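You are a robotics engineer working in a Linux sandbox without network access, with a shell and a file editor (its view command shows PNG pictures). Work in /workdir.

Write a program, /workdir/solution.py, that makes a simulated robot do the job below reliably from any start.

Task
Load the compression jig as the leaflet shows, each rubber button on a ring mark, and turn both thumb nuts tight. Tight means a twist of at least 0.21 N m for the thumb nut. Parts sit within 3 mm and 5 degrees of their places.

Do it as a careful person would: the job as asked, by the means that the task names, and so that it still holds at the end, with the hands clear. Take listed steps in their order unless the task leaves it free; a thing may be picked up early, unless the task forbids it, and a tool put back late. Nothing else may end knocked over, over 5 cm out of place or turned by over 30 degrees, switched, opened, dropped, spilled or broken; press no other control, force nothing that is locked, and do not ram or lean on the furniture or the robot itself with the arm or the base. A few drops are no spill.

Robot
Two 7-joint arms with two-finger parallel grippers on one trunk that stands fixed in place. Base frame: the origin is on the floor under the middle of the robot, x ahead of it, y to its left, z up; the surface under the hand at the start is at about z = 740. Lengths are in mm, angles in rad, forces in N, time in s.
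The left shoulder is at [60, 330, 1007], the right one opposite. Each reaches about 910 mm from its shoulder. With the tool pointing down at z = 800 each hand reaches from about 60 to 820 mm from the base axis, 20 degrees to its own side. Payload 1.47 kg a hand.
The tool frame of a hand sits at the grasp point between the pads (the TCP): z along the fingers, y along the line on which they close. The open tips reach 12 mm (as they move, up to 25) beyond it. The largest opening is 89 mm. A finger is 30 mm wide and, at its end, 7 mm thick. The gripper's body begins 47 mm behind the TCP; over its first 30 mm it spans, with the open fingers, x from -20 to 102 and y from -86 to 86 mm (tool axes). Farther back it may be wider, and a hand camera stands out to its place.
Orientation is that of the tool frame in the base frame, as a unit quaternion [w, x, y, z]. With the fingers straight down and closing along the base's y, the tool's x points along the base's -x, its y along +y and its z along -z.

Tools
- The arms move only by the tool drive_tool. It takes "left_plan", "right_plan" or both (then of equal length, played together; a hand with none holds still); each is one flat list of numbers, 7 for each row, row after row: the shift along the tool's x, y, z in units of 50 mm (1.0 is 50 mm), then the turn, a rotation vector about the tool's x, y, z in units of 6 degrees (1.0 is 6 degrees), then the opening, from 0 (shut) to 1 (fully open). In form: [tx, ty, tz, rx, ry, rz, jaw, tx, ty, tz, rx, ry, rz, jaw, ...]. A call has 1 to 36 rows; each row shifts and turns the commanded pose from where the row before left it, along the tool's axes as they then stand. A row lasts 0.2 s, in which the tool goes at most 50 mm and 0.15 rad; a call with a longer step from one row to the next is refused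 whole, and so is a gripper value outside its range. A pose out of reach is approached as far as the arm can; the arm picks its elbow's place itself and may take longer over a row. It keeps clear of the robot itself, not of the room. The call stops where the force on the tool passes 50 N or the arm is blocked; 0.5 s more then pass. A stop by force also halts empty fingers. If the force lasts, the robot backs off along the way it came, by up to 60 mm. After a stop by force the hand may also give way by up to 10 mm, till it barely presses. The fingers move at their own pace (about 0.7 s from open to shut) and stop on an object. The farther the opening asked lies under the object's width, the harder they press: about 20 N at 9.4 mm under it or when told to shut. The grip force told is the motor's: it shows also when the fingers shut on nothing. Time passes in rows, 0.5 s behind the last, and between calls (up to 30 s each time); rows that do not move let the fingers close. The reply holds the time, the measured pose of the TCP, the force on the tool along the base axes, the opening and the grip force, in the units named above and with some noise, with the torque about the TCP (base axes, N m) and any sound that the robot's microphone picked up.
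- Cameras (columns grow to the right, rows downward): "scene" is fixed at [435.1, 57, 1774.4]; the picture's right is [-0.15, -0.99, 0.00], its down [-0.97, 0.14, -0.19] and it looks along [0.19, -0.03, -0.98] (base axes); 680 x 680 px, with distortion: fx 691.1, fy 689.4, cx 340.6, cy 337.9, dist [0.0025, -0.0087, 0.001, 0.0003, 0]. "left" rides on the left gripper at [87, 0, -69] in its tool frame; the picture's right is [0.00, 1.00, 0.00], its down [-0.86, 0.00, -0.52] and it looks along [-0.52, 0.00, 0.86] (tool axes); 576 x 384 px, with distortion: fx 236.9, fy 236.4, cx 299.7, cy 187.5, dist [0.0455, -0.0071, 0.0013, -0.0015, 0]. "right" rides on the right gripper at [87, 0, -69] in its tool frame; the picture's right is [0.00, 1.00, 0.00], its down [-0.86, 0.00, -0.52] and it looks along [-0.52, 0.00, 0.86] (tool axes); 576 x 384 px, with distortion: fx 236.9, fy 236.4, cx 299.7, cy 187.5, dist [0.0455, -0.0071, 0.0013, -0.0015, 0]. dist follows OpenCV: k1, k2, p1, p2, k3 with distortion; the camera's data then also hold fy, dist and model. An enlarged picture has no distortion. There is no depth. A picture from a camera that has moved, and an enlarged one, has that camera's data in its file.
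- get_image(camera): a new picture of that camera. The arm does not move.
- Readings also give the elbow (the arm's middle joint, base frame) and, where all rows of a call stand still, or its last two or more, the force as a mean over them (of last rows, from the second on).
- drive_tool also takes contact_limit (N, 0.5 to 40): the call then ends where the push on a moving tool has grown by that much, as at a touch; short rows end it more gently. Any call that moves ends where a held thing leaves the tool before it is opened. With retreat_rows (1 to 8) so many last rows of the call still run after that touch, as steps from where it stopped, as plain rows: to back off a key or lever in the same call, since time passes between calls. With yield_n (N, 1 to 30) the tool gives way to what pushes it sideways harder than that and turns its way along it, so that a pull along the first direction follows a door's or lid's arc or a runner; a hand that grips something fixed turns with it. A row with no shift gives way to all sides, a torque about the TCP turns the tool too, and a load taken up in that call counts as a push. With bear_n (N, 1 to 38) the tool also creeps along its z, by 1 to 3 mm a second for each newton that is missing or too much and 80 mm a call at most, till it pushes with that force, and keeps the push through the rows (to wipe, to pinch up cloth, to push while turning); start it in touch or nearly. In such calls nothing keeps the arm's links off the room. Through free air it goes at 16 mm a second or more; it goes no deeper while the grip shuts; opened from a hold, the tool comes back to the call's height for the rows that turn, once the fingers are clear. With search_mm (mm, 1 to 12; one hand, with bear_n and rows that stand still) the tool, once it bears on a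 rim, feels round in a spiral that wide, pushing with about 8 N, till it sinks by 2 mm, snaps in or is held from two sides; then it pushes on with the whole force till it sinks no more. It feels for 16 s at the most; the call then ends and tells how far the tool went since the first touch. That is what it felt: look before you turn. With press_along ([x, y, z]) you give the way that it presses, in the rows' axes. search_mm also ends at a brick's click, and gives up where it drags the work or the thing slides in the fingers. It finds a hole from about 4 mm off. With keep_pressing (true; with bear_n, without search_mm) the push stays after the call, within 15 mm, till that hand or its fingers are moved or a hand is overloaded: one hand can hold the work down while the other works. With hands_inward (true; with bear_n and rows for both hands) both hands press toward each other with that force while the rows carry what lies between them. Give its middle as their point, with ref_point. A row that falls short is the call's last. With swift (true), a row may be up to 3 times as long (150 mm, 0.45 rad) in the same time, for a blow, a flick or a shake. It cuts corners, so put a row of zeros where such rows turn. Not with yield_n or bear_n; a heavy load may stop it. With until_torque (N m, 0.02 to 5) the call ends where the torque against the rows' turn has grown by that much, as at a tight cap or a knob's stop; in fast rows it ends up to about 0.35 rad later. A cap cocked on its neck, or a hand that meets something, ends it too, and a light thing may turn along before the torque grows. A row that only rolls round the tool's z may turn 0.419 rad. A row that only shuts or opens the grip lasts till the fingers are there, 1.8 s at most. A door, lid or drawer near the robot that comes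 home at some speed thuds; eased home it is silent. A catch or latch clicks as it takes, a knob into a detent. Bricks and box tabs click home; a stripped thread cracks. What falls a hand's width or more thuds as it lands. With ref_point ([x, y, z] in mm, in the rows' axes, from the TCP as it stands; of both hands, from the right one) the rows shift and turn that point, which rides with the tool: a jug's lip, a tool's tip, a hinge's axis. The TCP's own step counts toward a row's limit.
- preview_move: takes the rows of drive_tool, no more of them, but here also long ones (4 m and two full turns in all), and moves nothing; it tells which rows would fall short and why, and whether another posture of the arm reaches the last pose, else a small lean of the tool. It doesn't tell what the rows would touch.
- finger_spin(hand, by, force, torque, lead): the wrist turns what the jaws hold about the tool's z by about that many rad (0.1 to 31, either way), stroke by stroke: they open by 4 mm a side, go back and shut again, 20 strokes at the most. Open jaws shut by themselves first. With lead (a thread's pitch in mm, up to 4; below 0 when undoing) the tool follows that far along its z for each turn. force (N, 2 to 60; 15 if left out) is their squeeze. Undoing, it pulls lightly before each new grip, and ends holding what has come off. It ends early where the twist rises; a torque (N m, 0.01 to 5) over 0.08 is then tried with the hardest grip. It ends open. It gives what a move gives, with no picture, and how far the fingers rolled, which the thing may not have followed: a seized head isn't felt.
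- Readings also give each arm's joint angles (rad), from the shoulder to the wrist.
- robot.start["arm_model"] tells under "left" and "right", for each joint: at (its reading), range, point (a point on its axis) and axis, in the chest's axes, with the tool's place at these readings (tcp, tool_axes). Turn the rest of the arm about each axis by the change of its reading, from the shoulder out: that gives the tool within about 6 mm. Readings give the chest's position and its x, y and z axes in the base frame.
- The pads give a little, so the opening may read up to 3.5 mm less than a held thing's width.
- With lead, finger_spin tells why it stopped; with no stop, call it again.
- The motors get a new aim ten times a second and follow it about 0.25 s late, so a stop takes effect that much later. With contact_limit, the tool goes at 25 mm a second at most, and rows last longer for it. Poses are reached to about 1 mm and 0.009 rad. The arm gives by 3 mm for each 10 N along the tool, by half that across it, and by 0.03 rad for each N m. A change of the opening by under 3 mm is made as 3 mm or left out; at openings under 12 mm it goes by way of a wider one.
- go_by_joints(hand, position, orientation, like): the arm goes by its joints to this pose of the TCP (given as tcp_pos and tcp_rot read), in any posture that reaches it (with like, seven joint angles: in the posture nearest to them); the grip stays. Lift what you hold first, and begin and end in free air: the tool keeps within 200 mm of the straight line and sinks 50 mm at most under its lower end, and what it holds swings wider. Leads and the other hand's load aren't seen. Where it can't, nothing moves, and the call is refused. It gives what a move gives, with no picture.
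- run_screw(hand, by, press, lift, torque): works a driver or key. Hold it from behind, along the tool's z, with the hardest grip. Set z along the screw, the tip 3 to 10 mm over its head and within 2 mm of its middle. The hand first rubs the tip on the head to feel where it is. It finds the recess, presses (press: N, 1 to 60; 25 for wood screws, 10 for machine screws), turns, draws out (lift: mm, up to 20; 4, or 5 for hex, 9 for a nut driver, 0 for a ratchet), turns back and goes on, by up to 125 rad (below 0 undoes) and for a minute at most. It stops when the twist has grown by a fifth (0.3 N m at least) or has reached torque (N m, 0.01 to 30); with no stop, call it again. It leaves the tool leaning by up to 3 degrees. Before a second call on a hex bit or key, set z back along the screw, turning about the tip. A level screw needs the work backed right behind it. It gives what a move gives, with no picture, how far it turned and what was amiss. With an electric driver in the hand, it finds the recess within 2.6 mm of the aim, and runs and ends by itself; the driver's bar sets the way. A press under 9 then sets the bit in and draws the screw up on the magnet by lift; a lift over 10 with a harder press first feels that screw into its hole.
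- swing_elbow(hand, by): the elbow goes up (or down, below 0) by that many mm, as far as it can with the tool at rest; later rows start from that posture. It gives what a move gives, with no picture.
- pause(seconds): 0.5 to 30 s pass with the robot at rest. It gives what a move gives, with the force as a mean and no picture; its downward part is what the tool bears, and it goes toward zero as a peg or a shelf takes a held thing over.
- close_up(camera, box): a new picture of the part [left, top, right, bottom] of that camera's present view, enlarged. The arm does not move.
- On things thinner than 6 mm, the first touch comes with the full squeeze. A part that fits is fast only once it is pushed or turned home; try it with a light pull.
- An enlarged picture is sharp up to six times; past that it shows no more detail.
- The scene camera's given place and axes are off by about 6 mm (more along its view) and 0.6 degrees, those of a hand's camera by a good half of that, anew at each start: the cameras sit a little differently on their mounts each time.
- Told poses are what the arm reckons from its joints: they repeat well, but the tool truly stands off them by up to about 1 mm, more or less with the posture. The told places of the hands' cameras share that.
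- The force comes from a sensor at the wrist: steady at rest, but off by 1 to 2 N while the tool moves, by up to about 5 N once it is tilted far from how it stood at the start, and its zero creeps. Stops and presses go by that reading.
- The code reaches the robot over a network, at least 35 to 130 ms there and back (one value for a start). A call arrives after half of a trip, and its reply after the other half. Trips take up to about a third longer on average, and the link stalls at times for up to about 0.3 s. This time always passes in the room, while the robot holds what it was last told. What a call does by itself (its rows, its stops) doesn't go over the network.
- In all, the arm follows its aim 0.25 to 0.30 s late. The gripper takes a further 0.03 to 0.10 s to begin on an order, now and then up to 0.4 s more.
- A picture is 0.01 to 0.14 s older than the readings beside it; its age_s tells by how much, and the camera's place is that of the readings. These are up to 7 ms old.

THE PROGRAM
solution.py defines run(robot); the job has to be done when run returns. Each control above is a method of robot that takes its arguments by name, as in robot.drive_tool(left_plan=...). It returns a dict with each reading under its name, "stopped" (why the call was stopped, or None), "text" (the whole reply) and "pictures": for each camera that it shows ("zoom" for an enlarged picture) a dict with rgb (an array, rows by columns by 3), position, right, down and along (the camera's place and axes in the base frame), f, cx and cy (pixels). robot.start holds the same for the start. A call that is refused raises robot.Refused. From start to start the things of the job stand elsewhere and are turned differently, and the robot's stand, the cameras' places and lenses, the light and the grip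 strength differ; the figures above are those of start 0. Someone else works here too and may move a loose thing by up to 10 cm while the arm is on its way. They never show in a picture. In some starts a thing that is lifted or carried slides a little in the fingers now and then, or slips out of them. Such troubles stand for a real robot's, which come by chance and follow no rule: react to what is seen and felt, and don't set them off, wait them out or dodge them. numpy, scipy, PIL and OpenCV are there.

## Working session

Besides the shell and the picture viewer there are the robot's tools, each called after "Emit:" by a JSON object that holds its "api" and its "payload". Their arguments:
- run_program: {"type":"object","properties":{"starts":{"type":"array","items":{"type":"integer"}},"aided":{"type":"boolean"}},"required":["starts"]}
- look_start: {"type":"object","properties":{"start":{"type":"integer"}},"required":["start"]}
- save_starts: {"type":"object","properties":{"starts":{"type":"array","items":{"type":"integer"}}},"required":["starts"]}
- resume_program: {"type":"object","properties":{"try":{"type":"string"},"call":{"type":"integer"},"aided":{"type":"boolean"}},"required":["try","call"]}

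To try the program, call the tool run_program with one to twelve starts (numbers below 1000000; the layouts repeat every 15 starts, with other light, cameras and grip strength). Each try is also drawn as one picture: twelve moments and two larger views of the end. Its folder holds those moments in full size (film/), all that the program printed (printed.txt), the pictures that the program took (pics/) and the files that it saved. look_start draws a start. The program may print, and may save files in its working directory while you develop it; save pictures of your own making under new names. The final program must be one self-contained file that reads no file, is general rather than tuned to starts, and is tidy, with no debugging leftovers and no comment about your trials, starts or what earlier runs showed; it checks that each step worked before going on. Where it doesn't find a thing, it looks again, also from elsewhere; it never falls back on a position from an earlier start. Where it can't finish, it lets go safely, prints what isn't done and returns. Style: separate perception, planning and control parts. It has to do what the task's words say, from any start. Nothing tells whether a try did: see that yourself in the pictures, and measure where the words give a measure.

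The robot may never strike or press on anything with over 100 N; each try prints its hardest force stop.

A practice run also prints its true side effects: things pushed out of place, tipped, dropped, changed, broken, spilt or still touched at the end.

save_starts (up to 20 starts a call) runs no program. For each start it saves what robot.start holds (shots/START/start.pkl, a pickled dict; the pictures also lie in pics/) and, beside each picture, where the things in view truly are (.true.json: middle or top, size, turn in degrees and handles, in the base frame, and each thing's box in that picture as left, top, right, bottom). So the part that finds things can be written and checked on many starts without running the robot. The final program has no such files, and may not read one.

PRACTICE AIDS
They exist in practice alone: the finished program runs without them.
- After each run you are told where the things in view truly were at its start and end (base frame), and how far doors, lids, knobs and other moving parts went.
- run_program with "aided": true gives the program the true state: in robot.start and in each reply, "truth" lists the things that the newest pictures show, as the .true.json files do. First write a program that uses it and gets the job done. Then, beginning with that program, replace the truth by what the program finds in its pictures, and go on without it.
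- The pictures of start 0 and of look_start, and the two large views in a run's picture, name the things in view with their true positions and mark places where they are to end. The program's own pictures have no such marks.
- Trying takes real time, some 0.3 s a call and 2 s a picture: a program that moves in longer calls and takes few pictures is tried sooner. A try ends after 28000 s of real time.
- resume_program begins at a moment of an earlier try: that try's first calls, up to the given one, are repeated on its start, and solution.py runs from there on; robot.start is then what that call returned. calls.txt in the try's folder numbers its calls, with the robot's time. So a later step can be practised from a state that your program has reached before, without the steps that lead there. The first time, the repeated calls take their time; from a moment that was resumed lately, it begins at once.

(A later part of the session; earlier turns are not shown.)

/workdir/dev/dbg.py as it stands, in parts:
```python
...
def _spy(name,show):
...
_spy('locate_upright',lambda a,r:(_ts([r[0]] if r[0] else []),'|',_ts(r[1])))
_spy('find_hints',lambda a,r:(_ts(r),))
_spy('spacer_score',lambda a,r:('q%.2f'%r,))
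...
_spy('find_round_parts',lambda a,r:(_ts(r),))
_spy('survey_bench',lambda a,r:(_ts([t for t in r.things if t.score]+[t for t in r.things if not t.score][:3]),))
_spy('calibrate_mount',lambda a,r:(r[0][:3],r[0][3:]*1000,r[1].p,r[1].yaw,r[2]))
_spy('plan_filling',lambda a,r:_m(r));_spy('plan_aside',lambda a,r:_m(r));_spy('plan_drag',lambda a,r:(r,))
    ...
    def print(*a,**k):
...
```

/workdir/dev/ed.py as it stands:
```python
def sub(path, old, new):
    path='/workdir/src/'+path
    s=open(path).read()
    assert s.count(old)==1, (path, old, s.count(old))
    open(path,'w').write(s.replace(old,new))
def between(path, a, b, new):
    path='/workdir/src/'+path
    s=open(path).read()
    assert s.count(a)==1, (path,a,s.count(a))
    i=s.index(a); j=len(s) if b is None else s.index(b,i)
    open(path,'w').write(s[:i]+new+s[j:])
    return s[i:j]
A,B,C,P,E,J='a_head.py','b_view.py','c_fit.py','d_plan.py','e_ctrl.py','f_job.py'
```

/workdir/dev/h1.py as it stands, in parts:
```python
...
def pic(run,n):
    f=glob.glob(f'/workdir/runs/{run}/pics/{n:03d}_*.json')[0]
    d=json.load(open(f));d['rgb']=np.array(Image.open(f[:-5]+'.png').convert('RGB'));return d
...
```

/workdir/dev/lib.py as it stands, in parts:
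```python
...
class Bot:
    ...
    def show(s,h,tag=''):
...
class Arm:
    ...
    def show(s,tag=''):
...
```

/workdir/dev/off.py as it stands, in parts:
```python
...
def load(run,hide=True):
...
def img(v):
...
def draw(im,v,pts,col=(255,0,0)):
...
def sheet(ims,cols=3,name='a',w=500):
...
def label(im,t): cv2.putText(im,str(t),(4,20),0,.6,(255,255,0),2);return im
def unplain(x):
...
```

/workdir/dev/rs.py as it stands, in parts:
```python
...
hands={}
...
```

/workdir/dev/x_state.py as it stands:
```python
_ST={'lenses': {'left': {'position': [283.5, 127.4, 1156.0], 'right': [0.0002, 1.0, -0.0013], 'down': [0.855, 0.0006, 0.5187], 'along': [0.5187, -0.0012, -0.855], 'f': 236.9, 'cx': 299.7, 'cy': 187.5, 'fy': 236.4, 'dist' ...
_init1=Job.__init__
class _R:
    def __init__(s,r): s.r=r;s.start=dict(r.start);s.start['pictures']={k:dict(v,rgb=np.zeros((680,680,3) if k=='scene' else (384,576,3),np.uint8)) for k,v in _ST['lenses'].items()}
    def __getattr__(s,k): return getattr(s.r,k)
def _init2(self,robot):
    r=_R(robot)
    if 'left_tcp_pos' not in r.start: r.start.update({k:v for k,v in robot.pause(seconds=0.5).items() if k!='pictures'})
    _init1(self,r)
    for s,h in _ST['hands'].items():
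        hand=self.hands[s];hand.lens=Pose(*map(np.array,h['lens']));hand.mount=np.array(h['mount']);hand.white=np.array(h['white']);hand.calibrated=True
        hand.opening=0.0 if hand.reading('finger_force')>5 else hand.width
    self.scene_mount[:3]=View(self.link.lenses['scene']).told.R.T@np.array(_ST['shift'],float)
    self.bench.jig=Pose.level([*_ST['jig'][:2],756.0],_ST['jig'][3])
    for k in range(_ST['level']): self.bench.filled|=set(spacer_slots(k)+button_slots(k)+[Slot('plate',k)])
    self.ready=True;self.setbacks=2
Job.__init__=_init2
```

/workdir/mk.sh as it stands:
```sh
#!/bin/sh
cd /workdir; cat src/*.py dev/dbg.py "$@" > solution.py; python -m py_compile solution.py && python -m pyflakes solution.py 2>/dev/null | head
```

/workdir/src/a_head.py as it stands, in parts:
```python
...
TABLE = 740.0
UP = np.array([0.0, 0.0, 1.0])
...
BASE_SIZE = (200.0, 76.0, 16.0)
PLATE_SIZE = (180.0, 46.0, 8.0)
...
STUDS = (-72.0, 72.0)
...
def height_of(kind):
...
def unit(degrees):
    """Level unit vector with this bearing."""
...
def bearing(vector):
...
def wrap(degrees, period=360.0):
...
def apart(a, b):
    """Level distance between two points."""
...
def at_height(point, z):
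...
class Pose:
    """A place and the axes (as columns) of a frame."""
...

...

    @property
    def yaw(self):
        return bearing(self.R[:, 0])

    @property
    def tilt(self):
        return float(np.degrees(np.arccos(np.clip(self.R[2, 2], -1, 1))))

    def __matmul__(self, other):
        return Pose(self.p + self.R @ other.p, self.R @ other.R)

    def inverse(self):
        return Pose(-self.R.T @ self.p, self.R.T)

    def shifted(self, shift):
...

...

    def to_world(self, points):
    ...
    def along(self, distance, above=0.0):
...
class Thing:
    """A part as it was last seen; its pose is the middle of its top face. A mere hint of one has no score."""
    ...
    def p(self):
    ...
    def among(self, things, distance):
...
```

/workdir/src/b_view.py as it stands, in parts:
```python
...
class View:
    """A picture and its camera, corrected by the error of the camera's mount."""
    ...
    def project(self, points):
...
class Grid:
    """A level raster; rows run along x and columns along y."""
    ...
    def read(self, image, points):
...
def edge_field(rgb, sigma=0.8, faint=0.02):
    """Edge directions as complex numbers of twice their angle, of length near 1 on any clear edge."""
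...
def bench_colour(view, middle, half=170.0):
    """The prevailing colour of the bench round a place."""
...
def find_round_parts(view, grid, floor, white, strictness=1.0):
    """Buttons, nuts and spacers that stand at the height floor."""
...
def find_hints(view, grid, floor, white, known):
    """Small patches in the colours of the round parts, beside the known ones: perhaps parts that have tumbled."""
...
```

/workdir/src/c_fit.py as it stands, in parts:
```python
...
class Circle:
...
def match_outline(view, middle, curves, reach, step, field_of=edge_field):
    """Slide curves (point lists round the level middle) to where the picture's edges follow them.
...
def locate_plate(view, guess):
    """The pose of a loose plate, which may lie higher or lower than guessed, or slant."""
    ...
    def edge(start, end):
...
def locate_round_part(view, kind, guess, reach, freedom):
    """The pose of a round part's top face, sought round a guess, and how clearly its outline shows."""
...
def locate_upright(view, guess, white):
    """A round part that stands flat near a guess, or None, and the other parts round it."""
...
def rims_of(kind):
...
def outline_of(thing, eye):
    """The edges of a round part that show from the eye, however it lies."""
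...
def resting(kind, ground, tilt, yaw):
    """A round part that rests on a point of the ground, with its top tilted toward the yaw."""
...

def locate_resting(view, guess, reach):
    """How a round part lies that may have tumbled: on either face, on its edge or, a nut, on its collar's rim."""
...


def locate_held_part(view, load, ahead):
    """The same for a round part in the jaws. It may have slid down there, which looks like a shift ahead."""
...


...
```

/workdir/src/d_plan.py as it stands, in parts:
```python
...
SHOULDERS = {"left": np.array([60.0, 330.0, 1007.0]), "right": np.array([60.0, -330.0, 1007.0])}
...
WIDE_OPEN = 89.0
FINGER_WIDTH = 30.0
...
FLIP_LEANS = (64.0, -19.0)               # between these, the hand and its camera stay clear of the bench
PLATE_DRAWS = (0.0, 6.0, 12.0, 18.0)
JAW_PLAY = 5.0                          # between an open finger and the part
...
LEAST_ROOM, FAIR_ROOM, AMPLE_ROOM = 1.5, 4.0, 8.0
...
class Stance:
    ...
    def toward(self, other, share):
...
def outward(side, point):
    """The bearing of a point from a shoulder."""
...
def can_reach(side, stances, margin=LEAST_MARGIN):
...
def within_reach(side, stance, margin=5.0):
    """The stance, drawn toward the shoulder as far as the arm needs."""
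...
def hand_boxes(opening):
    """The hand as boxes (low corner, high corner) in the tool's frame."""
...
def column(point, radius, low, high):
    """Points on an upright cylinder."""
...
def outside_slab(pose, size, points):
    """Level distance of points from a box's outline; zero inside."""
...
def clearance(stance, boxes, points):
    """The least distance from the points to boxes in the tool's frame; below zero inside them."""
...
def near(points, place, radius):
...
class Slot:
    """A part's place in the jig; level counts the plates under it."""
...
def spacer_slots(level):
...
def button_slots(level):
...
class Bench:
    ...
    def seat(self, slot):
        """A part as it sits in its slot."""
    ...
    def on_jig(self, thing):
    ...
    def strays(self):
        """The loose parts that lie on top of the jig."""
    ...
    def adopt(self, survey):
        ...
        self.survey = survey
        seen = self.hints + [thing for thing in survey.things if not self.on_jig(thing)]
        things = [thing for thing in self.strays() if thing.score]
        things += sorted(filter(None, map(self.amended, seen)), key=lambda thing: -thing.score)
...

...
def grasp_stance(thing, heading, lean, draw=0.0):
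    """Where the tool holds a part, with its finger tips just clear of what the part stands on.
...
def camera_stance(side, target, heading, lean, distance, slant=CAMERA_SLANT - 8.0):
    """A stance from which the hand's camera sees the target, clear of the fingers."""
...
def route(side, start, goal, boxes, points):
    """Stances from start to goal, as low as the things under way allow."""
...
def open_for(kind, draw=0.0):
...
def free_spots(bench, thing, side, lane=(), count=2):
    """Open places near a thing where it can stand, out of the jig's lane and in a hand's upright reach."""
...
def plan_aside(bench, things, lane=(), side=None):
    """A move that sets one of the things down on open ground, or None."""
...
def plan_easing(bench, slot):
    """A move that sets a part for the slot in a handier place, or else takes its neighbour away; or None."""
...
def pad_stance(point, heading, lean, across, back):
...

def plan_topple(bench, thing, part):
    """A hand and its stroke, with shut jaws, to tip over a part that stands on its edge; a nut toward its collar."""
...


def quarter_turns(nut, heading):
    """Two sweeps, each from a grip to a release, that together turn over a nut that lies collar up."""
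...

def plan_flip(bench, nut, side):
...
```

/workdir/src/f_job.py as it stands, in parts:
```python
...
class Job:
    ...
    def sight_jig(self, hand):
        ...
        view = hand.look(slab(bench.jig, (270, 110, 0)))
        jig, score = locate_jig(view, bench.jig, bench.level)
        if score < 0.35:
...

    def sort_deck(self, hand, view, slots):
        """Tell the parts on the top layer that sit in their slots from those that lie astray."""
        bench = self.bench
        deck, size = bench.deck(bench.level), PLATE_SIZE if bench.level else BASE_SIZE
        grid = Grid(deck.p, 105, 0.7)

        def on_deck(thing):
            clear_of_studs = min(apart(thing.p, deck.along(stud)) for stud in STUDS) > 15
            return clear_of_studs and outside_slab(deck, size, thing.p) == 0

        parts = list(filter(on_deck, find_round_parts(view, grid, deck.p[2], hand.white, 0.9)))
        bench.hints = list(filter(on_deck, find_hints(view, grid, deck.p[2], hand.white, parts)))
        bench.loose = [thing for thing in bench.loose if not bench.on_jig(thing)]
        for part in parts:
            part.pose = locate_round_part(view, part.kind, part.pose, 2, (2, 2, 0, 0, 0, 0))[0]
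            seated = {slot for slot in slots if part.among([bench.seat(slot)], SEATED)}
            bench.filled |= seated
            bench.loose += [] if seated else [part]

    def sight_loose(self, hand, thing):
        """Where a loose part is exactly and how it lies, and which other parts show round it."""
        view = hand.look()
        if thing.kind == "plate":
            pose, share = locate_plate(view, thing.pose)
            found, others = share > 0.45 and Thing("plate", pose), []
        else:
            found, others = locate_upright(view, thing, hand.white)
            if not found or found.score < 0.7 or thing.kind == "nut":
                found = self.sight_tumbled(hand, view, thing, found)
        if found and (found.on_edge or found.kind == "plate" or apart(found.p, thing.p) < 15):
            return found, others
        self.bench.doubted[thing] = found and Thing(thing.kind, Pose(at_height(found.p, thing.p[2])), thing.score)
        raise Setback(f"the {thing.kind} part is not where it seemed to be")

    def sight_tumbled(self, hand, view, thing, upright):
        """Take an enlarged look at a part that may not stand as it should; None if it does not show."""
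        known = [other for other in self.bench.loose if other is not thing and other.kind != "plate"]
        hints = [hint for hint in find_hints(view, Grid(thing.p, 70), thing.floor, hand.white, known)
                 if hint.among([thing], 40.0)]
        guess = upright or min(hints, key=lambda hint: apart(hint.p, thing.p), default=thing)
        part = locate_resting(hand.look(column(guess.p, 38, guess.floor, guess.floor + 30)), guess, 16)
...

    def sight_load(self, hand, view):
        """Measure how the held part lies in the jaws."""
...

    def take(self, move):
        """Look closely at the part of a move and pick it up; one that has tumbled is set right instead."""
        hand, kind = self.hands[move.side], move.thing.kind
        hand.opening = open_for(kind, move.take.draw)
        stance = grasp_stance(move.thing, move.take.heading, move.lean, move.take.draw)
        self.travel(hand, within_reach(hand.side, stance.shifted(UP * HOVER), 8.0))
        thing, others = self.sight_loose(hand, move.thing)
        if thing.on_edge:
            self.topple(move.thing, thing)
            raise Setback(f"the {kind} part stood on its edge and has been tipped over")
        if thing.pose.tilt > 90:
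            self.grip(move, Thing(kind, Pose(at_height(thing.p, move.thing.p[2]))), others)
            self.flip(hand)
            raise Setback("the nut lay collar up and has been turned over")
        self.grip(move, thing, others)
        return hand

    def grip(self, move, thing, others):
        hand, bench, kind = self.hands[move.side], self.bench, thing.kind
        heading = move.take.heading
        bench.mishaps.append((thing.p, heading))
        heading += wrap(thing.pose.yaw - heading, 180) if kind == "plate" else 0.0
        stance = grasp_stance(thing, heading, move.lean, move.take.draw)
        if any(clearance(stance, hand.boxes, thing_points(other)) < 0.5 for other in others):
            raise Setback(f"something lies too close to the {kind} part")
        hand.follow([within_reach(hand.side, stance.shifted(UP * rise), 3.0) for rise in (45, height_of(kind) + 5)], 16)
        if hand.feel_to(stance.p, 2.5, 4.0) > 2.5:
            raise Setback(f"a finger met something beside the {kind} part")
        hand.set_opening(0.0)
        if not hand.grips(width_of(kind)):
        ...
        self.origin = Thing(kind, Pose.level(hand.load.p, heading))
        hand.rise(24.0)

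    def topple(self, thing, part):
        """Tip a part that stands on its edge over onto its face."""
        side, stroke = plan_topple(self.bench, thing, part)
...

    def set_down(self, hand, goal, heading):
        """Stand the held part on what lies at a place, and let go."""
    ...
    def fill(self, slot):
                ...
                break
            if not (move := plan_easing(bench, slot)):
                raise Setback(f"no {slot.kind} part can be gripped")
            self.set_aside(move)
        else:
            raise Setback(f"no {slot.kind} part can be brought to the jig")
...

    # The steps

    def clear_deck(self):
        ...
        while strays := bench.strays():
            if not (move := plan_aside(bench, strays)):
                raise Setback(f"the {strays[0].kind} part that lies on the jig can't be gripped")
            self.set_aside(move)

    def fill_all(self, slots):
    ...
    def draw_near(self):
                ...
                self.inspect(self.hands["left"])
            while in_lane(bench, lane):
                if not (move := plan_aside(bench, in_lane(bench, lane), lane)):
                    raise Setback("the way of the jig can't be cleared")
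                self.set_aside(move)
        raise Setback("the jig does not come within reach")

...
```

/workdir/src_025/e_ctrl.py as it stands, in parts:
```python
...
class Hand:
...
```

View /workdir/pics/a.png

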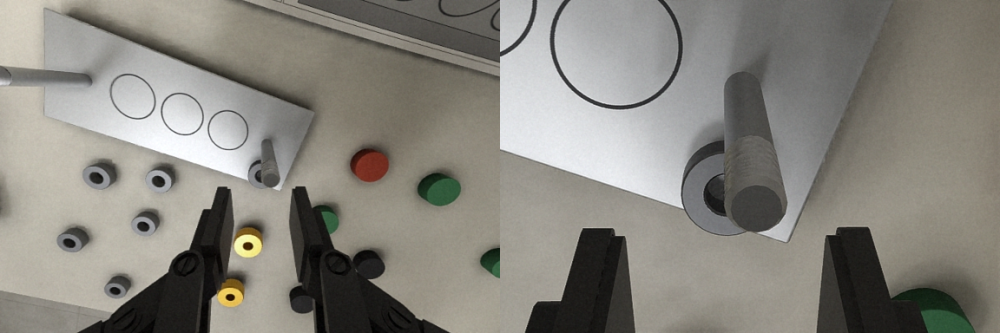

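```bash
cd /workdir; cat > /tmp/p6.py <<'EOF'
exec(open('/workdir/dev/ed.py').read())
sub(A,'''    @property
    def on_edge(self):
        return 30 < self.pose.tilt < 150
''','''    @property
    def middle(self):
        return self.p - self.pose.R[:, 2] * height_of(self.kind) / 2

    @property
    def on_edge(self):
        return 25 < self.pose.tilt < 155

    def upright(self, floor):
        """The part as it would stand on a floor, where it is now."""
        return Thing(self.kind, Pose(at_height(self.middle, floor + height_of(self.kind))), self.score)
''')
between(C,'def locate_resting(','def locate_held_part(','''def locate_resting(view, guess, reach, tilts=(50, 90)):
    """How a round part lies that may have tumbled: on either face, leaning or on its edge."""
    two_faced = guess.kind == "nut"
    ways = [(0, 0)] + [(180, 0)] * two_faced
    ways += [(tilt, yaw) for tilt in tilts for yaw in range(0, 360 if two_faced or tilt != 90 else 180, 12)]
    tries = []
    for tilt, yaw in ways:
        part = resting(guess.kind, at_height(guess.p, guess.floor), tilt, yaw)
        curves = outline_of(part, view.camera.p)
        top, score = match_outline(view, part.p, curves, reach, 0.45, lambda rgb: edge_field(rgb, 0.9, 0.03))
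        length = sum(np.linalg.norm(np.diff(view.project(curve), axis=0), axis=1).sum() for curve in curves)
        tries.append(((score - 0.25) * length, Thing(guess.kind, Pose(top, part.pose.R), score)))
    return max(tries, key=lambda entry: entry[0])[1]


def locate_tumbled(view, guess, white, known):
    """The same, by way of the patch of its colour that is nearest to the guess; None if it does not show."""
    hints = find_hints(view, Grid(guess.p, 70, 0.7), guess.floor, white, known)
    starts = sorted((hint for hint in hints if hint.among([guess], 40.0)), key=lambda hint: apart(hint.p, guess.p))
    if guess.kind == "spacer":          # its colour is also that of shadows and of the jig
        starts.append(guess)
    parts = [locate_resting(view, start, 14, (35, 52, 70, 90)) for start in starts[:3]]
    return max((part for part in parts if part.score > 0.42), key=lambda part: part.score, default=None)


''')
sub(P,'''PLATE_DRAWS =''','''PLUCK_OPENING = 42.0                    # takes a round part whichever way it lies
PLATE_DRAWS =''')
between(P,'def plan_topple(','def quarter_turns(','''def top_of(part):
    """The height of a round part's highest point, however it lies."""
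    return part.pose.to_world(np.concatenate(rims_of(part.kind)))[:, 2].max()


def plan_topple(bench, thing, part):
    """A hand and its stroke, with shut jaws, to tip a part from its edge onto open ground; a nut toward its collar."""
    middle, survey = at_height(part.middle, top_of(part) - 7), bench.survey
    points, boxes = near(bench.points(without=thing), middle, 220), hand_boxes(0.0)
    strokes = []
    for about in (0, 180):
        way = bearing(-part.pose.R[:, 2]) + about
        ground = survey.grid.read(survey.bare, middle + np.arange(35.0, 60.0)[:, None] * unit(way))
        if ground.mean() < 0.6 or len(near(points, middle + 20 * unit(way), 19)):
            continue
        for side, aside, lean in product(SHOULDERS, (-90, 90), (0.0, 8.0, 16.0, 24.0)):
            swing = wrap(way + aside - outward(side, middle))
            start, end = (pad_stance(middle + distance * unit(way), outward(side, middle) + swing, lean, -0.4 * lean, 0)
                          for distance in (-25.0, 8.0))
            stroke = [start.shifted(UP * 30), start, start.toward(end, 0.5), end, end.shifted(UP * 30)]
            if can_reach(side, stroke) and min(clearance(stance, boxes, points) for stance in stroke) > LEAST_ROOM:
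                strokes.append((100 * (part.kind == "nut" and not about) - 5 * lean - 0.5 * abs(swing), side, stroke))
    return max(strokes, key=lambda entry: entry[0], default=(None,) * 3)[1:]


def plan_pluck(bench, thing, part):
    """A hand, its stance to take a part however it lies (if need be off its middle), and one to put it in the open."""
    points, boxes = bench.points(without=thing), hand_boxes(PLUCK_OPENING)

    def stances(side, place, floor, lean, across, height):
        around = near(points[points[:, 2] > floor + 1], place, 170)
        point = at_height(place, floor + height + (FINGER_WIDTH / 2 + across) * np.sin(np.radians(lean)))
        for swing in range(-110, 111, 10):
            stance = pad_stance(point, outward(side, place) + swing, lean, across, 0)
            sweep = [stance.shifted(UP * z) for z in (0, 30, 60)]
            if can_reach(side, sweep):
                yield min(clearance(stance, boxes, around) for stance in sweep) - 0.004 * abs(swing), stance

    takes, top, axis = [], top_of(part), part.pose.R[:, 2]
    for side, lean, across, height in product(SHOULDERS, (0, 12, 24), (-10, -5, 0, 5, 10), (1.6, 10, 18)):
        hold = top - thing.floor - height - (FINGER_WIDTH / 2 + across) * np.sin(np.radians(lean))
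        for room, stance in stances(side, part.middle, thing.floor, lean, across, height) if hold > 3 else ():
            askew = abs(axis @ stance.pose.R[:, 1])
            merit = min(room, 4) + 0.3 * min(hold, 14) - 0.12 * abs(across) - 0.03 * lean - askew * (9 - 8 * askew)
            takes += [(merit, side, stance, across)] * (room > 0.5)
    for _, side, take, across in sorted(takes, key=lambda entry: -entry[0])[:3]:
        puts = [entry for spot in free_spots(bench, thing, side)
                for entry in stances(side, spot.p, TABLE, take.lean, across, 1.6) if entry[0] > LEAST_ROOM]
        if puts:
            return side, take, max(puts, key=lambda entry: entry[0])[1]
    return None, None, None


''')
between(J,'    def sort_deck(self','    def sight_load','''    def sort_deck(self, hand, view, slots):
        """Tell the parts on the top layer that sit in their slots from those that lie astray, on it or beside it."""
        bench = self.bench
        deck, size = bench.deck(bench.level), PLATE_SIZE if bench.level else BASE_SIZE
        grid = Grid(deck.p, (90, 140), 0.7)

        def on_deck(thing):
            clear_of_studs = min(apart(thing.p, deck.along(stud)) for stud in STUDS) > 15
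            return clear_of_studs and outside_slab(deck, size, thing.p) == 0

        parts = list(filter(on_deck, find_round_parts(view, grid, deck.p[2], hand.white, 0.9)))
        known = parts + [bench.seat(slot) for slot in slots & bench.filled]
        bench.hints = list(filter(on_deck, find_hints(view, grid, deck.p[2], hand.white, known)))
        bench.hints += [hint for hint in find_hints(view, grid, TABLE, hand.white, known)
                        if 0 < outside_slab(deck, size, hint.p) and outside_slab(bench.jig, BASE_SIZE, hint.p) < 16]
        bench.hints = [hint for hint in bench.hints if locate_resting(view, hint, 8).score > 0.42]
        bench.loose = [thing for thing in bench.loose if not bench.on_jig(thing)]
        for part in parts:
            part.pose = locate_round_part(view, part.kind, part.pose, 2, (2, 2, 0, 0, 0, 0))[0]
            seated = {slot for slot in slots if part.among([bench.seat(slot)], SEATED)}
            bench.filled |= seated
            bench.loose += [] if seated else [part]

    def sight_loose(self, hand, thing):
        """Where a loose part is exactly, if it plainly lies as it should, and which other parts show round it."""
        view = hand.look()
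        if thing.kind == "plate":
            pose, share = locate_plate(view, thing.pose)
            return Thing("plate", pose) if share > 0.45 else None, []
        found, others = locate_upright(view, thing, hand.white)
        if found and found.kind == "nut":
            lying = locate_resting(hand.look(column(found.p, 36, found.floor, found.floor + 30)), found, 10)
            found = found if lying.pose.tilt < 20 else None
        return found if found and found.score > 0.68 else None, others

    def examine(self, hand, thing):
        """Look straight down at a round part that is not plain to see; returns it as it lies."""
        bench = self.bench
        hand.opening = WIDE_OPEN
        self.travel(hand, camera_stance(hand.side, thing.p, outward(hand.side, thing.p) + 30 * self.variation, 16, 215))
        known = [other for other in bench.loose + list(map(bench.seat, bench.filled))
                 if other is not thing and other.kind != "plate" and other.floor >= thing.floor - 2]
        part = locate_tumbled(hand.look(column(thing.p, 58, thing.floor, thing.floor + 30)), thing, hand.white, known)
        if not part:
            bench.doubted[thing] = None
            raise Setback(f"the {thing.kind} part is no longer where it was")
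        return part

''')
between(J,'    def take(self, move):','    def grip(self','''    def take(self, move):
        """Look closely at the part of a move and pick it up; one that has tumbled is set right instead."""
        hand, bench, planned = self.hands[move.side], self.bench, move.thing
        hover = grasp_stance(planned, move.take.heading, move.lean, move.take.draw).shifted(UP * HOVER)
        self.approach(hand, hover, open_for(planned.kind, move.take.draw))
        thing, others = self.sight_loose(hand, planned)
        if thing:
            return self.grip(move, thing, others)
        if planned.kind == "plate":
            bench.doubted[planned] = None
            raise Setback("the plate is no longer where it was")
        part = self.examine(hand, planned)
        if part.on_edge:
            self.dislodge(planned, part)
        thing = part.upright(planned.floor)
        if apart(thing.p, planned.p) > 12:
            bench.doubted[planned] = thing
            raise Setback(f"the {planned.kind} part is not where it seemed to be")
        self.approach(hand, hover, open_for(planned.kind))
        self.grip(move, thing, others)
        if part.pose.tilt > 90:
            self.flip(hand)
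        return hand

    def approach(self, hand, stance, opening):
        hand.opening = opening
        self.travel(hand, within_reach(hand.side, stance, 8.0))

''')
between(J,'''        hand.rise(24.0)

    def topple(''','    def set_down(','''        hand.rise(24.0)
        return hand

''')
sub(J,'''    # The steps
''','''    # Parts that have tumbled, or lie in a tight place

    def dislodge(self, thing, part=None):
        """Tip a part over or bring it into the open. Either way, it has to be looked for afresh."""
        part = part or self.examine(self.hands["left" if thing.p[1] > 0 else "right"], thing)
        if not (part.on_edge and self.topple(thing, part) or self.pluck(thing, part)):
            self.bench.doubted[thing] = None
            raise Setback(f"no finger can get at the {part.kind} part")
        raise Setback(f"the {part.kind} part lay awkwardly and has been moved")

    def topple(self, thing, part):
        """Tip a part from its edge onto its face, if there is room for that."""
        side, stroke = plan_topple(self.bench, thing, part)
        if side:
            hand = self.hands[side]
            self.approach(hand, stroke[0], 0.0)
            if hand.feel_to(stroke[1].p, 4.0, 4.0) < 3.0:
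                hand.feel_to(stroke[3].p, 3.0, 6.0)
            hand.rise(30.0)
        return bool(side)

    def pluck(self, thing, part):
        """Carry a part into the open just as it lies, if there is a grip for that."""
        side, take, put = plan_pluck(self.bench, thing, part)
        if side:
            hand = self.hands[side]
            self.approach(hand, take.shifted(UP * 45), PLUCK_OPENING)
            hand.feel_to(take.p, 3.0, 4.0)
            hand.set_opening(0.0)
            hand.feel_to(take.p + UP * 45, 5.0, 8.0)
            boxes = np.concatenate([hand.boxes, [((-26, -16, 10), (26, 16, 48))]])
            hand.follow(route(side, hand.stance, put.shifted(UP * 30), boxes, self.bench.points(without=thing)), 20.0)
            hand.feel_to(put.p, 2.5, 3.0)
            hand.set_opening(PLUCK_OPENING)
            hand.rise(35.0)
        return bool(side)

    def flip(self, hand):
        """Take the held nut, which is collar up, to an open place and turn it over there, a quarter turn at a time."""
        spot, heading = plan_flip(self.bench, hand.load, hand.side)
        if not spot:
            raise Setback("there is no room to turn the nut over")
        self.set_down(hand, spot, heading)
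        for sweep in quarter_turns(spot, heading):
            hand.follow(sweep[-2:0:-1], 10.0)
            hand.feel_to(sweep[0].p, 2.5, 3.0)
            hand.set_opening(0.0)
            hand.follow(sweep[1:-1], 8.0)
            hand.feel_to(sweep[-1].p, 1.5, 3.0)
            hand.set_opening(open_for("nut"))
        hand.rise(30.0)
        raise Setback("the nut lay collar up and has been turned over")

    def ease(self, move, things):
        """Set one of the things aside by a move; with none, dislodge the first of them."""
        if move:
            return self.set_aside(move)
        if things[0].kind == "plate":
            raise Setback("no plate can be gripped")
        self.dislodge(things[0])

    # The steps
''')
sub(J,'''            if not (move := plan_aside(bench, strays)):
                raise Setback(f"the {strays[0].kind} part that lies on the jig can't be gripped")
            self.set_aside(move)
''','''            self.ease(plan_aside(bench, strays), strays)
''')
sub(J,'''            while in_lane(bench, lane):
                if not (move := plan_aside(bench, in_lane(bench, lane), lane)):
                    raise Setback("the way of the jig can't be cleared")
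                self.set_aside(move)
''','''            while blocking := in_lane(bench, lane):
                self.ease(plan_aside(bench, blocking, lane), blocking)
''')
sub(J,'''            if not (move := plan_easing(bench, slot)):
                raise Setback(f"no {slot.kind} part can be gripped")
            self.set_aside(move)
''','''            self.ease(plan_easing(bench, slot), bench.lying(slot.kind))
''')
sub(P,'''        seen = self.hints + [thing for thing in survey.things if not self.on_jig(thing)]
''','''        seen = [thing for thing in survey.things if not self.on_jig(thing)]
        seen = [hint for hint in self.hints if not hint.among([thing for thing in seen if thing.score], 20.0)] + seen
''')
EOF
python /tmp/p6.py && python - <<'EOF'
s=open('/workdir/dev/dbg.py').read()
s=s.replace("_spy('find_hints'","_spy('locate_tumbled',lambda a,r:(a[1].kind,a[1].p,)+((r.middle,'tilt %.0f yaw %.0f q%.2f'%(r.pose.tilt,bearing(r.pose.R[:,2]),r.score)) if r else (None,)))\n_spy('plan_pluck',lambda a,r:(r[0],*[(s.p,round(s.heading),s.lean) for s in r[1:] if s]))\n_spy('plan_topple',lambda a,r:(r[0],*[(s.p,round(s.heading),s.lean) for s in (r[1] or [])[1:4:2]]))\n_spy('find_hints'")
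open('/workdir/dev/dbg.py','w').write(s)
s=open('/workdir/dev/rs.py').read()
print(s.count("log.pkl"))
EOF
./mk.sh; grep -h "= round_part" runs/02[25]*/log.txt | awk '{k=$3; q=substr($NF,2); if (k!="nut") print k, q}' | sort | awk '{n[$1]++; if(n[$1]<=6) s[$1]=s[$1]" "$2} END{for(k in s) print k,n[k],s[k]}'
```

```text
1
```

```bash
cd /workdir; cat > dev/rs.py <<'EOF'
"""rs.py RUN:CALL:LEVEL ... -> dev/x_state.py : job state for a resume at a moment with empty hands (picked by the start's time)."""
import sys,re,json,glob,numpy as np
num=lambda s:[float(x) for x in re.findall(r'-?\d+\.?\d*',s)]
out=[]
for arg in sys.argv[1:]:
    run,call,level=arg.split(':');call=int(call)
    d='/workdir/runs/'+run
    n=0;jig=base=cal=None;mounts={};side=None;t=0
    for l in open(d+'/log.txt'):
        m=re.match(r'  #(\d+)',l)
        if m: n=int(m.group(1))
        if n>call: break
        m=re.match(r'  #\d+ \w+ \w t(\d+)',l)
        if m: t=int(m.group(1))
        m=re.match(r'  #\d+ look (\w)',l)
        if m: side={'l':'left','r':'right'}[m.group(1)]
        if base is None and 'survey_bench' in l: base=num(re.search(r'bas\([^)]*\)',l).group(0))
        if 'calibrate_mount' in l:
            v=num(l);mounts[side]=v[:3]+[x/1000 for x in v[3:6]];cal=v[6:10];jig=cal
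        if '= locate_jig' in l and float(l.split('q')[-1])>.4: jig=num(l)[:4]
    out.append(dict(t=t,mounts=mounts,jig=jig,shift=[cal[0]-base[0],cal[1]-base[1],0],level=int(level)))
open('/workdir/dev/x_state.py','w').write('\n_STS='+repr(out)+'''
_init1=Job.__init__
class _R:
    def __init__(s,r):
        s.r=r;P={k:r.get_image(camera=k)['pictures'][k] for k in('left','right','scene')}
        s.start=dict(r.pause(seconds=0.5));s.start['pictures']=P
    def __getattr__(s,k): return getattr(s.r,k)
def _init2(self,robot):
    r=_R(robot);_init1(self,r)
    _ST=min(_STS,key=lambda s:abs(s['t']-r.start['time']))
    for s,m in _ST['mounts'].items():
        hand=self.hands[s];hand.mount=np.array(m);hand.calibrated=True
        hand.opening=0.0 if hand.reading('finger_force')>5 else hand.width
    self.scene_mount[:3]=View(self.link.lenses['scene']).told.R.T@np.array(_ST['shift'],float)
    self.bench.jig=Pose.level([*_ST['jig'][:2],756.0],_ST['jig'][3])
    for k in range(_ST['level']): self.bench.filled|=set(spacer_slots(k)+button_slots(k)+[Slot('plate',k)])
    self.free_hands()
    for hand in self.hands.values(): hand.white=bench_colour(self.sight_jig(hand),self.bench.jig.p)
    self.ready=True;self.setbacks=2
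Job.__init__=_init2
''')
EOF
cat > dev/x6.py <<'EOF'

# stop once the present layer is loaded
def _proceed(self):
    b=self.bench
    if not hasattr(self,'_lv'): self._lv=b.level
    self.fill_all(spacer_slots(self._lv)+(button_slots(self._lv) if self._lv==1 else []))
    self.park_both()
Job.proceed=_proceed
EOF
for r in 4024 4029 4034 4011; do grep -h "^!! Setback" -B1 runs/030_start$r/log.txt | grep -E "^  #" | tail -1 | cut -c1-40; tail -1 runs/030_start$r/calls.txt | cut -c1-80; done; python dev/rs.py 030_start4024:140:0 030_start4029:386:2 030_start4034:397:1 030_start4011:458:1; ./mk.sh dev/x_state.py dev/x6.py
```

```text
140 279.8 s drive_tool
386 720.4 s close_up
  #347 drive r t663 n4 [ 693.9 -116.1  8
397 774.4 s close_up
  #224 drive l t413 n4 [632.  -97.  812.
458 852.1 s close_up
```

Emit:
{"api": "resume_program", "payload": {"try": "030_start4024", "call": 140}}

```text
start 4024: the program ran to its end; ended at 430 s after 84 calls; force stops 0; side effects: none; picture: runs/031_start4024/film.png
truly, at the start (base frame, mm): jig base middle [758.0, -15.0, 785.0], turned -90.0 degrees; rubber button middle [592.0, -194.0, 746.0], turned -93.0 degrees; rubber button middle [665.0, -241.0, 746.0], turned -90.0 degrees; rubber button middle [794.0, -347.0, 746.0], turned -121.0 degrees; spacer ring middle [674.0, 47.0, 745.0], turned -84.0 degrees; spacer ring middle [592.0, 64.0, 745.0], turned -87.0 degrees; steel plate middle [600.0, 223.0, 758.0], turned -82.0 degrees; rubber button middle [641.0, -188.0, 746.0], turned -103.0 degrees; rubber button middle [563.0, -269.0, 746.0], turned -125.0 degrees; rubber button middle [769.0, -184.0, 746.0], turned -80.0 degrees; spacer ring middle [540.0, 13.0, 745.0], turned -80.0 degrees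; spacer ring middle [635.0, -1.0, 745.0], turned -88.0 degrees; steel plate middle [679.0, 233.0, 758.0], turned -82.0 degrees; rubber button middle [717.0, -368.0, 746.0], turned -109.0 degrees; rubber button middle [700.0, -170.0, 746.0], turned -97.0 degrees; rubber button middle [769.0, -257.0, 746.0], turned -108.0 degrees
truly, at the end (base frame, mm): jig base middle [758.0, -15.0, 785.0], turned -90.0 degrees; rubber button middle [592.0, -194.0, 746.0], turned -93.0 degrees; rubber button middle [665.0, -241.0, 746.0], turned -90.0 degrees; rubber button middle [794.0, -347.0, 746.0], turned -121.0 degrees; spacer ring middle [758.0, 56.0, 761.0], turned -81.0 degrees; spacer ring middle [592.0, 64.0, 745.0], turned -87.0 degrees; steel plate middle [600.0, 223.0, 758.0], turned -82.0 degrees; rubber button middle [641.0, -188.0, 746.0], turned -103.0 degrees; rubber button middle [563.0, -269.0, 746.0], turned -125.0 degrees; rubber button middle [769.0, -184.0, 746.0], turned -80.0 degrees; spacer ring middle [540.0, 13.0, 745.0], turned -80.0 degrees; spacer ring middle [635.0, -1.0, 745.0], turned -88.0 degrees; steel plate middle [679.0, 233.0, 758.0], turned -82.0 degrees; rubber button middle [717.0, -368.0, 746.0], turned -109.0 degrees; rubber button middle [700.0, -170.0, 746.0], turned -97.0 degrees; rubber button middle [769.0, -257.0, 746.0], turned -108.0 degrees
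#39 Setback: the spacer part has left the right hand
real 124 s, cpu 11 s
```

Emit:
{"api": "resume_program", "payload": {"try": "030_start4029", "call": 386}}

```text
start 4029: the program ran to its end; ended at 1083 s after 160 calls; force stops 0; side effects: bf post tipped; bf post was pushed out of place; picture: runs/032_start4029/film.png
truly, at the start (base frame, mm): jig base middle [758.0, -15.0, 785.0], turned -90.0 degrees; rubber button middle [571.0, -190.0, 746.0], turned -86.0 degrees; rubber button middle [674.0, -238.0, 746.0], turned -97.0 degrees; rubber button middle [782.0, -329.0, 746.0], turned -109.0 degrees; spacer ring middle [680.0, -42.0, 745.0], turned -102.0 degrees; spacer ring middle [678.0, 24.0, 745.0], turned -90.0 degrees; steel plate middle [559.0, 199.0, 758.0], turned -87.0 degrees; rubber button middle [616.0, -254.0, 746.0], turned -97.0 degrees; rubber button middle [683.0, -300.0, 746.0], turned -57.0 degrees; rubber button middle [740.0, -177.0, 746.0], turned -66.0 degrees; spacer ring middle [536.0, 2.0, 745.0], turned -118.0 degrees; spacer ring middle [599.0, 62.0, 745.0], turned -66.0 degrees; steel plate middle [639.0, 204.0, 758.0], turned -87.0 degrees; rubber button middle [699.0, -359.0, 746.0], turned -111.0 degrees; rubber button middle [665.0, -189.0, 746.0], turned -105.0 degrees; rubber button middle [792.0, -178.0, 746.0], turned -107.0 degrees
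truly, at the end (base frame, mm): jig base middle [720.0, -3.0, 785.0], turned -90.0 degrees; spacer ring middle [625.0, -43.0, 751.0], turned -120.0 degrees; steel plate middle [516.0, 251.0, 744.0], turned -110.0 degrees; spacer ring middle [720.0, -75.0, 801.0], turned -139.0 degrees; steel plate middle [721.0, -3.0, 793.0], turned -90.0 degrees; rubber button middle [699.0, -359.0, 746.0], turned -111.0 degrees; rubber button middle [665.0, -189.0, 746.0], turned -105.0 degrees; rubber button middle [792.0, -178.0, 746.0], turned -107.0 degrees; steel plate middle [721.0, -2.0, 772.0], turned -90.0 degrees; thumb nut middle [530.0, -133.0, 748.0], turned -74.0 degrees; thumb nut middle [640.0, -118.0, 748.0], turned -93.0 degrees; locking pin middle [600.0, -460.0, 748.0], turned -90.0 degrees; locking pin middle [600.0, -515.0, 748.0], turned -90.0 degrees; support anvil middle [713.0, -478.0, 771.0], turned -90.0 degrees; loading beam middle [588.0, -720.0, 755.0], turned -90.0 degrees; plate rest middle [619.0, 159.0, 747.0], turned -53.0 degrees
#20 Setback: the spacer part is no longer where it was
#40 Setback: the spacer part lay awkwardly and has been moved
#53 Setback: the spacer part is no longer where it was
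#66 Setback: no finger can get at the spacer part
#76 Setback: no finger can get at the spacer part
#96 Setback: the spacer part lay awkwardly and has been moved
#106 Setback: the spacer part is no longer where it was
#116 Setback: the spacer part is no longer where it was
#135 Setback: the spacer part lay awkwardly and has been moved
#155 Setback: the spacer part lay awkwardly and has been moved
#156 Not done: the nuts are not tight; parts not in the jig: 3 green, 1 spacer, 2 nut, 1 plate
real 289 s, cpu 64 s
```

Emit:
{"api": "resume_program", "payload": {"try": "030_start4034", "call": 397}}

```text
start 4034: the program ran to its end; ended at 1563 s after 432 calls; force stops 0; side effects: cs red on the floor; picture: runs/033_start4034/film.png
truly, at the start (base frame, mm): jig base middle [758.0, -15.0, 785.0], turned -90.0 degrees; rubber button middle [642.0, -178.0, 746.0], turned -104.0 degrees; rubber button middle [698.0, -254.0, 746.0], turned -84.0 degrees; rubber button middle [853.0, -293.0, 746.0], turned -52.0 degrees; spacer ring middle [524.0, 47.0, 745.0], turned -112.0 degrees; spacer ring middle [657.0, 60.0, 745.0], turned -70.0 degrees; steel plate middle [578.0, 202.0, 758.0], turned -84.0 degrees; rubber button middle [572.0, -231.0, 746.0], turned -107.0 degrees; rubber button middle [747.0, -322.0, 746.0], turned -66.0 degrees; rubber button middle [750.0, -154.0, 746.0], turned -100.0 degrees; spacer ring middle [611.0, 70.0, 745.0], turned -103.0 degrees; spacer ring middle [687.0, -56.0, 745.0], turned -79.0 degrees; steel plate middle [658.0, 210.0, 758.0], turned -84.0 degrees; rubber button middle [641.0, -344.0, 746.0], turned -60.0 degrees; rubber button middle [694.0, -202.0, 746.0], turned -101.0 degrees; rubber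 button middle [749.0, -227.0, 746.0], turned -100.0 degrees
truly, at the end (base frame, mm): jig base middle [720.0, 0.0, 785.0], turned -90.0 degrees; spacer ring middle [524.0, 47.0, 745.0], turned -112.0 degrees; spacer ring middle [720.0, 72.0, 781.0], turned 123.0 degrees; steel plate middle [578.0, 202.0, 758.0], turned -84.0 degrees; rubber button middle [722.0, -1.0, 783.0], turned -83.0 degrees; rubber button middle [721.0, -39.0, 783.0], turned 19.0 degrees; spacer ring middle [720.0, -72.0, 781.0], turned -124.0 degrees; steel plate middle [720.0, -1.0, 772.0], turned -90.0 degrees; rubber button middle [641.0, -344.0, 746.0], turned -60.0 degrees; rubber button middle [694.0, -202.0, 746.0], turned -101.0 degrees; rubber button middle [749.0, -227.0, 746.0], turned -100.0 degrees; spacer ring middle [535.0, -90.0, 745.0], turned -55.0 degrees; steel plate middle [737.0, 219.0, 758.0], turned -84.0 degrees; thumb nut middle [568.0, -144.0, 748.0], turned -95.0 degrees; thumb nut middle [633.0, -106.0, 748.0], turned -109.0 degrees; locking pin middle [600.0, -460.0, 748.0], turned -90.0 degrees
#20 Setback: the red part is no longer where it was
#42 Setback: the red part lay awkwardly and has been moved
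#94 Setback: the red part is no longer where it was
#131 Setback: the red part is no longer where it was
#168 Setback: the red part is no longer where it was
#205 Setback: the red part is no longer where it was
#242 Setback: the red part is no longer where it was
#279 Setback: the red part is no longer where it was
#316 Setback: the red part is no longer where it was
#353 Setback: the red part is no longer where it was
#390 Setback: the red part is no longer where it was
#427 Setback: the red part is no longer where it was
#428 Not done: the nuts are not tight; parts not in the jig: 1 red, 3 green, 2 spacer, 2 nut, 2 plate
real 584 s, cpu 95 s
```

Emit:
{"api": "resume_program", "payload": {"try": "030_start4011", "call": 458}}

```text
start 4011: the program ran to its end; ended at 963 s after 53 calls; force stops 0; side effects: none; picture: runs/034_start4011/film.png
truly, at the start (base frame, mm): jig base middle [758.0, -15.0, 785.0], turned -90.0 degrees; rubber button middle [606.0, -165.0, 746.0], turned -103.0 degrees; rubber button middle [553.0, -204.0, 746.0], turned -90.0 degrees; rubber button middle [816.0, -202.0, 746.0], turned -91.0 degrees; spacer ring middle [553.0, 113.0, 745.0], turned -65.0 degrees; spacer ring middle [674.0, -7.0, 745.0], turned -97.0 degrees; steel plate middle [623.0, 236.0, 758.0], turned -97.0 degrees; rubber button middle [639.0, -224.0, 746.0], turned -85.0 degrees; rubber button middle [703.0, -243.0, 746.0], turned -89.0 degrees; rubber button middle [755.0, -191.0, 746.0], turned -92.0 degrees; spacer ring middle [631.0, 65.0, 745.0], turned -106.0 degrees; spacer ring middle [692.0, 88.0, 745.0], turned -92.0 degrees; steel plate middle [702.0, 226.0, 758.0], turned -97.0 degrees; rubber button middle [689.0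, -342.0, 746.0], turned -90.0 degrees; rubber button middle [691.0, -159.0, 746.0], turned -91.0 degrees; rubber button middle [769.0, -268.0, 746.0], turned -98.0 degrees
truly, at the end (base frame, mm): jig base middle [719.0, 0.0, 785.0], turned -90.0 degrees; spacer ring middle [553.0, 113.0, 745.0], turned -65.0 degrees; steel plate middle [623.0, 236.0, 758.0], turned -97.0 degrees; rubber button middle [721.0, -2.0, 783.0], turned -25.0 degrees; rubber button middle [720.0, 38.0, 783.0], turned 97.0 degrees; rubber button middle [720.0, -38.0, 783.0], turned -32.0 degrees; spacer ring middle [720.0, 72.0, 781.0], turned -106.0 degrees; steel plate middle [720.0, 0.0, 772.0], turned -90.0 degrees; rubber button middle [689.0, -342.0, 746.0], turned -90.0 degrees; rubber button middle [691.0, -159.0, 746.0], turned -91.0 degrees; rubber button middle [769.0, -268.0, 746.0], turned -98.0 degrees; spacer ring middle [719.0, -72.0, 781.0], turned 133.0 degrees; spacer ring middle [588.0, -32.0, 745.0], turned -69.0 degrees; steel plate middle [782.0, 216.0, 758.0], turned -97.0 degrees; thumb nut middle [556.0, -105.0, 748.0], turned -79.0 degrees; thumb nut middle [634.0, -3.0, 748.0], turned -45.0 degrees
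#27 Setback: the red part lay awkwardly and has been moved
real 85 s, cpu 13 s
```

```bash
cd /workdir; grep -hE "locate_tumbled|plan_pluck|plan_topple|^!!" runs/032_start4029/log.txt | cut -c1-170; for r in 031_start4024 033_start4034 034_start4011; do echo $r; grep -hE "locate_tumbled|plan_pluck|plan_topple" runs/$r/log.txt | head -5 | cut -c1-170; done
cat > dev/tum.py <<'EOF'
exec(open('/workdir/dev/off.py').read())
def cases(runs):
  for run in runs:
    for n,v in load(run).items():
      for name,a in v.args:
        if name=='locate_tumbled': yield run,n,v,unplain(a[0]),a[1],[unplain(k) for k in a[2]]
if __name__=='__main__':
  ims=[]
  for run,n,v,g,white,known in cases(sys.argv[1:]):
    if run.startswith('033') and n>100: continue
    r=locate_tumbled(v,g,white,known);im=img(v)
    if r:
        for c in outline_of(r,v.camera.p): draw(im,v,c)
    ims.append(label(im[:,96:480].copy(),'%s #%d %s '%(run[-4:],n,g.kind[:3])+('t%.0f q%.2f'%(r.pose.tilt,r.score) if r else 'none')))
  sheet(ims,5,w=280)
EOF
python dev/tum.py 032_start4029 031_start4024 033_start4034 034_start4011 && echo drawn
```

```text
    = locate_tumbled spacer [ 776.06 -442.19  749.4 ] None
!! Setback: the spacer part is no longer where it was
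    = locate_tumbled spacer [677.18 -42.76 749.4 ] [677.7  -42.18 752.  ] tilt 90 yaw 0 q0.57
    = plan_topple None
    = plan_pluck left (array([667.65, -41.99, 778.69]), -1, 24) (array([616.61, -37.46, 770.29]), -33, 24)
!! Setback: the spacer part lay awkwardly and has been moved
    = locate_tumbled spacer [626.  -41.9 749.4] None
!! Setback: the spacer part is no longer where it was
    = locate_tumbled spacer [851.04  43.57 749.4 ] [850.6   41.44 752.  ] tilt 90 yaw 0 q0.59
    = plan_topple None
    = plan_pluck None
!! Setback: no finger can get at the spacer part
    = locate_tumbled spacer [847.99   7.46 749.4 ] [850.65  -6.71 752.  ] tilt 90 yaw 36 q0.47
    = plan_topple None
    = plan_pluck None
!! Setback: no finger can get at the spacer part
    = locate_tumbled spacer [593.28 137.93 749.4 ] [581.63 122.01 752.  ] tilt 90 yaw 0 q0.54
    = plan_topple None
    = plan_pluck right (array([589.39, 115.7 , 766.32]), -39, 0) (array([578.57,  55.92, 766.32]), 17, 0)
!! Setback: the spacer part lay awkwardly and has been moved
    = locate_tumbled spacer [527.75 242.52 749.4 ] None
!! Setback: the spacer part is no longer where it was
    = locate_tumbled spacer [553.51 123.   749.4 ] None
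!! Setback: the spacer part is no longer where it was
    = locate_tumbled spacer [585.35 142.51 749.4 ] [572.58 135.98 752.  ] tilt 90 yaw 0 q0.55
    = plan_topple None
    = plan_pluck left (array([580.16, 129.45, 766.32]), -41, 0) (array([585.93,  64.49, 766.32]), -27, 0)
!! Setback: the spacer part lay awkwardly and has been moved
    = locate_tumbled spacer [548.38 139.58 749.4 ] [573.02 157.13 752.  ] tilt 90 yaw 0 q0.58
    = plan_topple None
    = plan_pluck right (array([582.61, 154.29, 766.32]), -16, 0) (array([608.93,  91.09, 766.32]), 37, 0)
!! Setback: the spacer part lay awkwardly and has been moved
!! Not done: the nuts are not tight; parts not in the jig: 3 green, 1 spacer, 2 nut, 1 plate
031_start4024
    = locate_tumbled spacer [732.54 -91.42 765.4 ] [731.23 -93.97 760.7 ] tilt 0 yaw 0 q0.78
033_start4034
    = locate_tumbled red [ 575.8  -455.31  752.5 ] None
    = locate_tumbled red [ 693.  -108.   752.5] [ 692.49 -106.59  755.27] tilt 52 yaw -96 q0.76
    = plan_topple None
    = plan_pluck right (array([ 690.65, -116.48,  778.69]), 79, 24) (array([ 630.98, -179.8 ,  770.29]), 5, 24)
    = locate_tumbled red [ 578.92 -455.65  752.5 ] None
034_start4011
    = locate_tumbled red [672.   56.  752.5] [674.89  57.3  755.27] tilt 52 yaw 180 q0.82
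    = plan_topple None
    = plan_pluck right (array([664.84,  56.92, 778.69]), 2, 24) (array([615.91,  65.3 , 770.29]), -25, 24)
drawn
```

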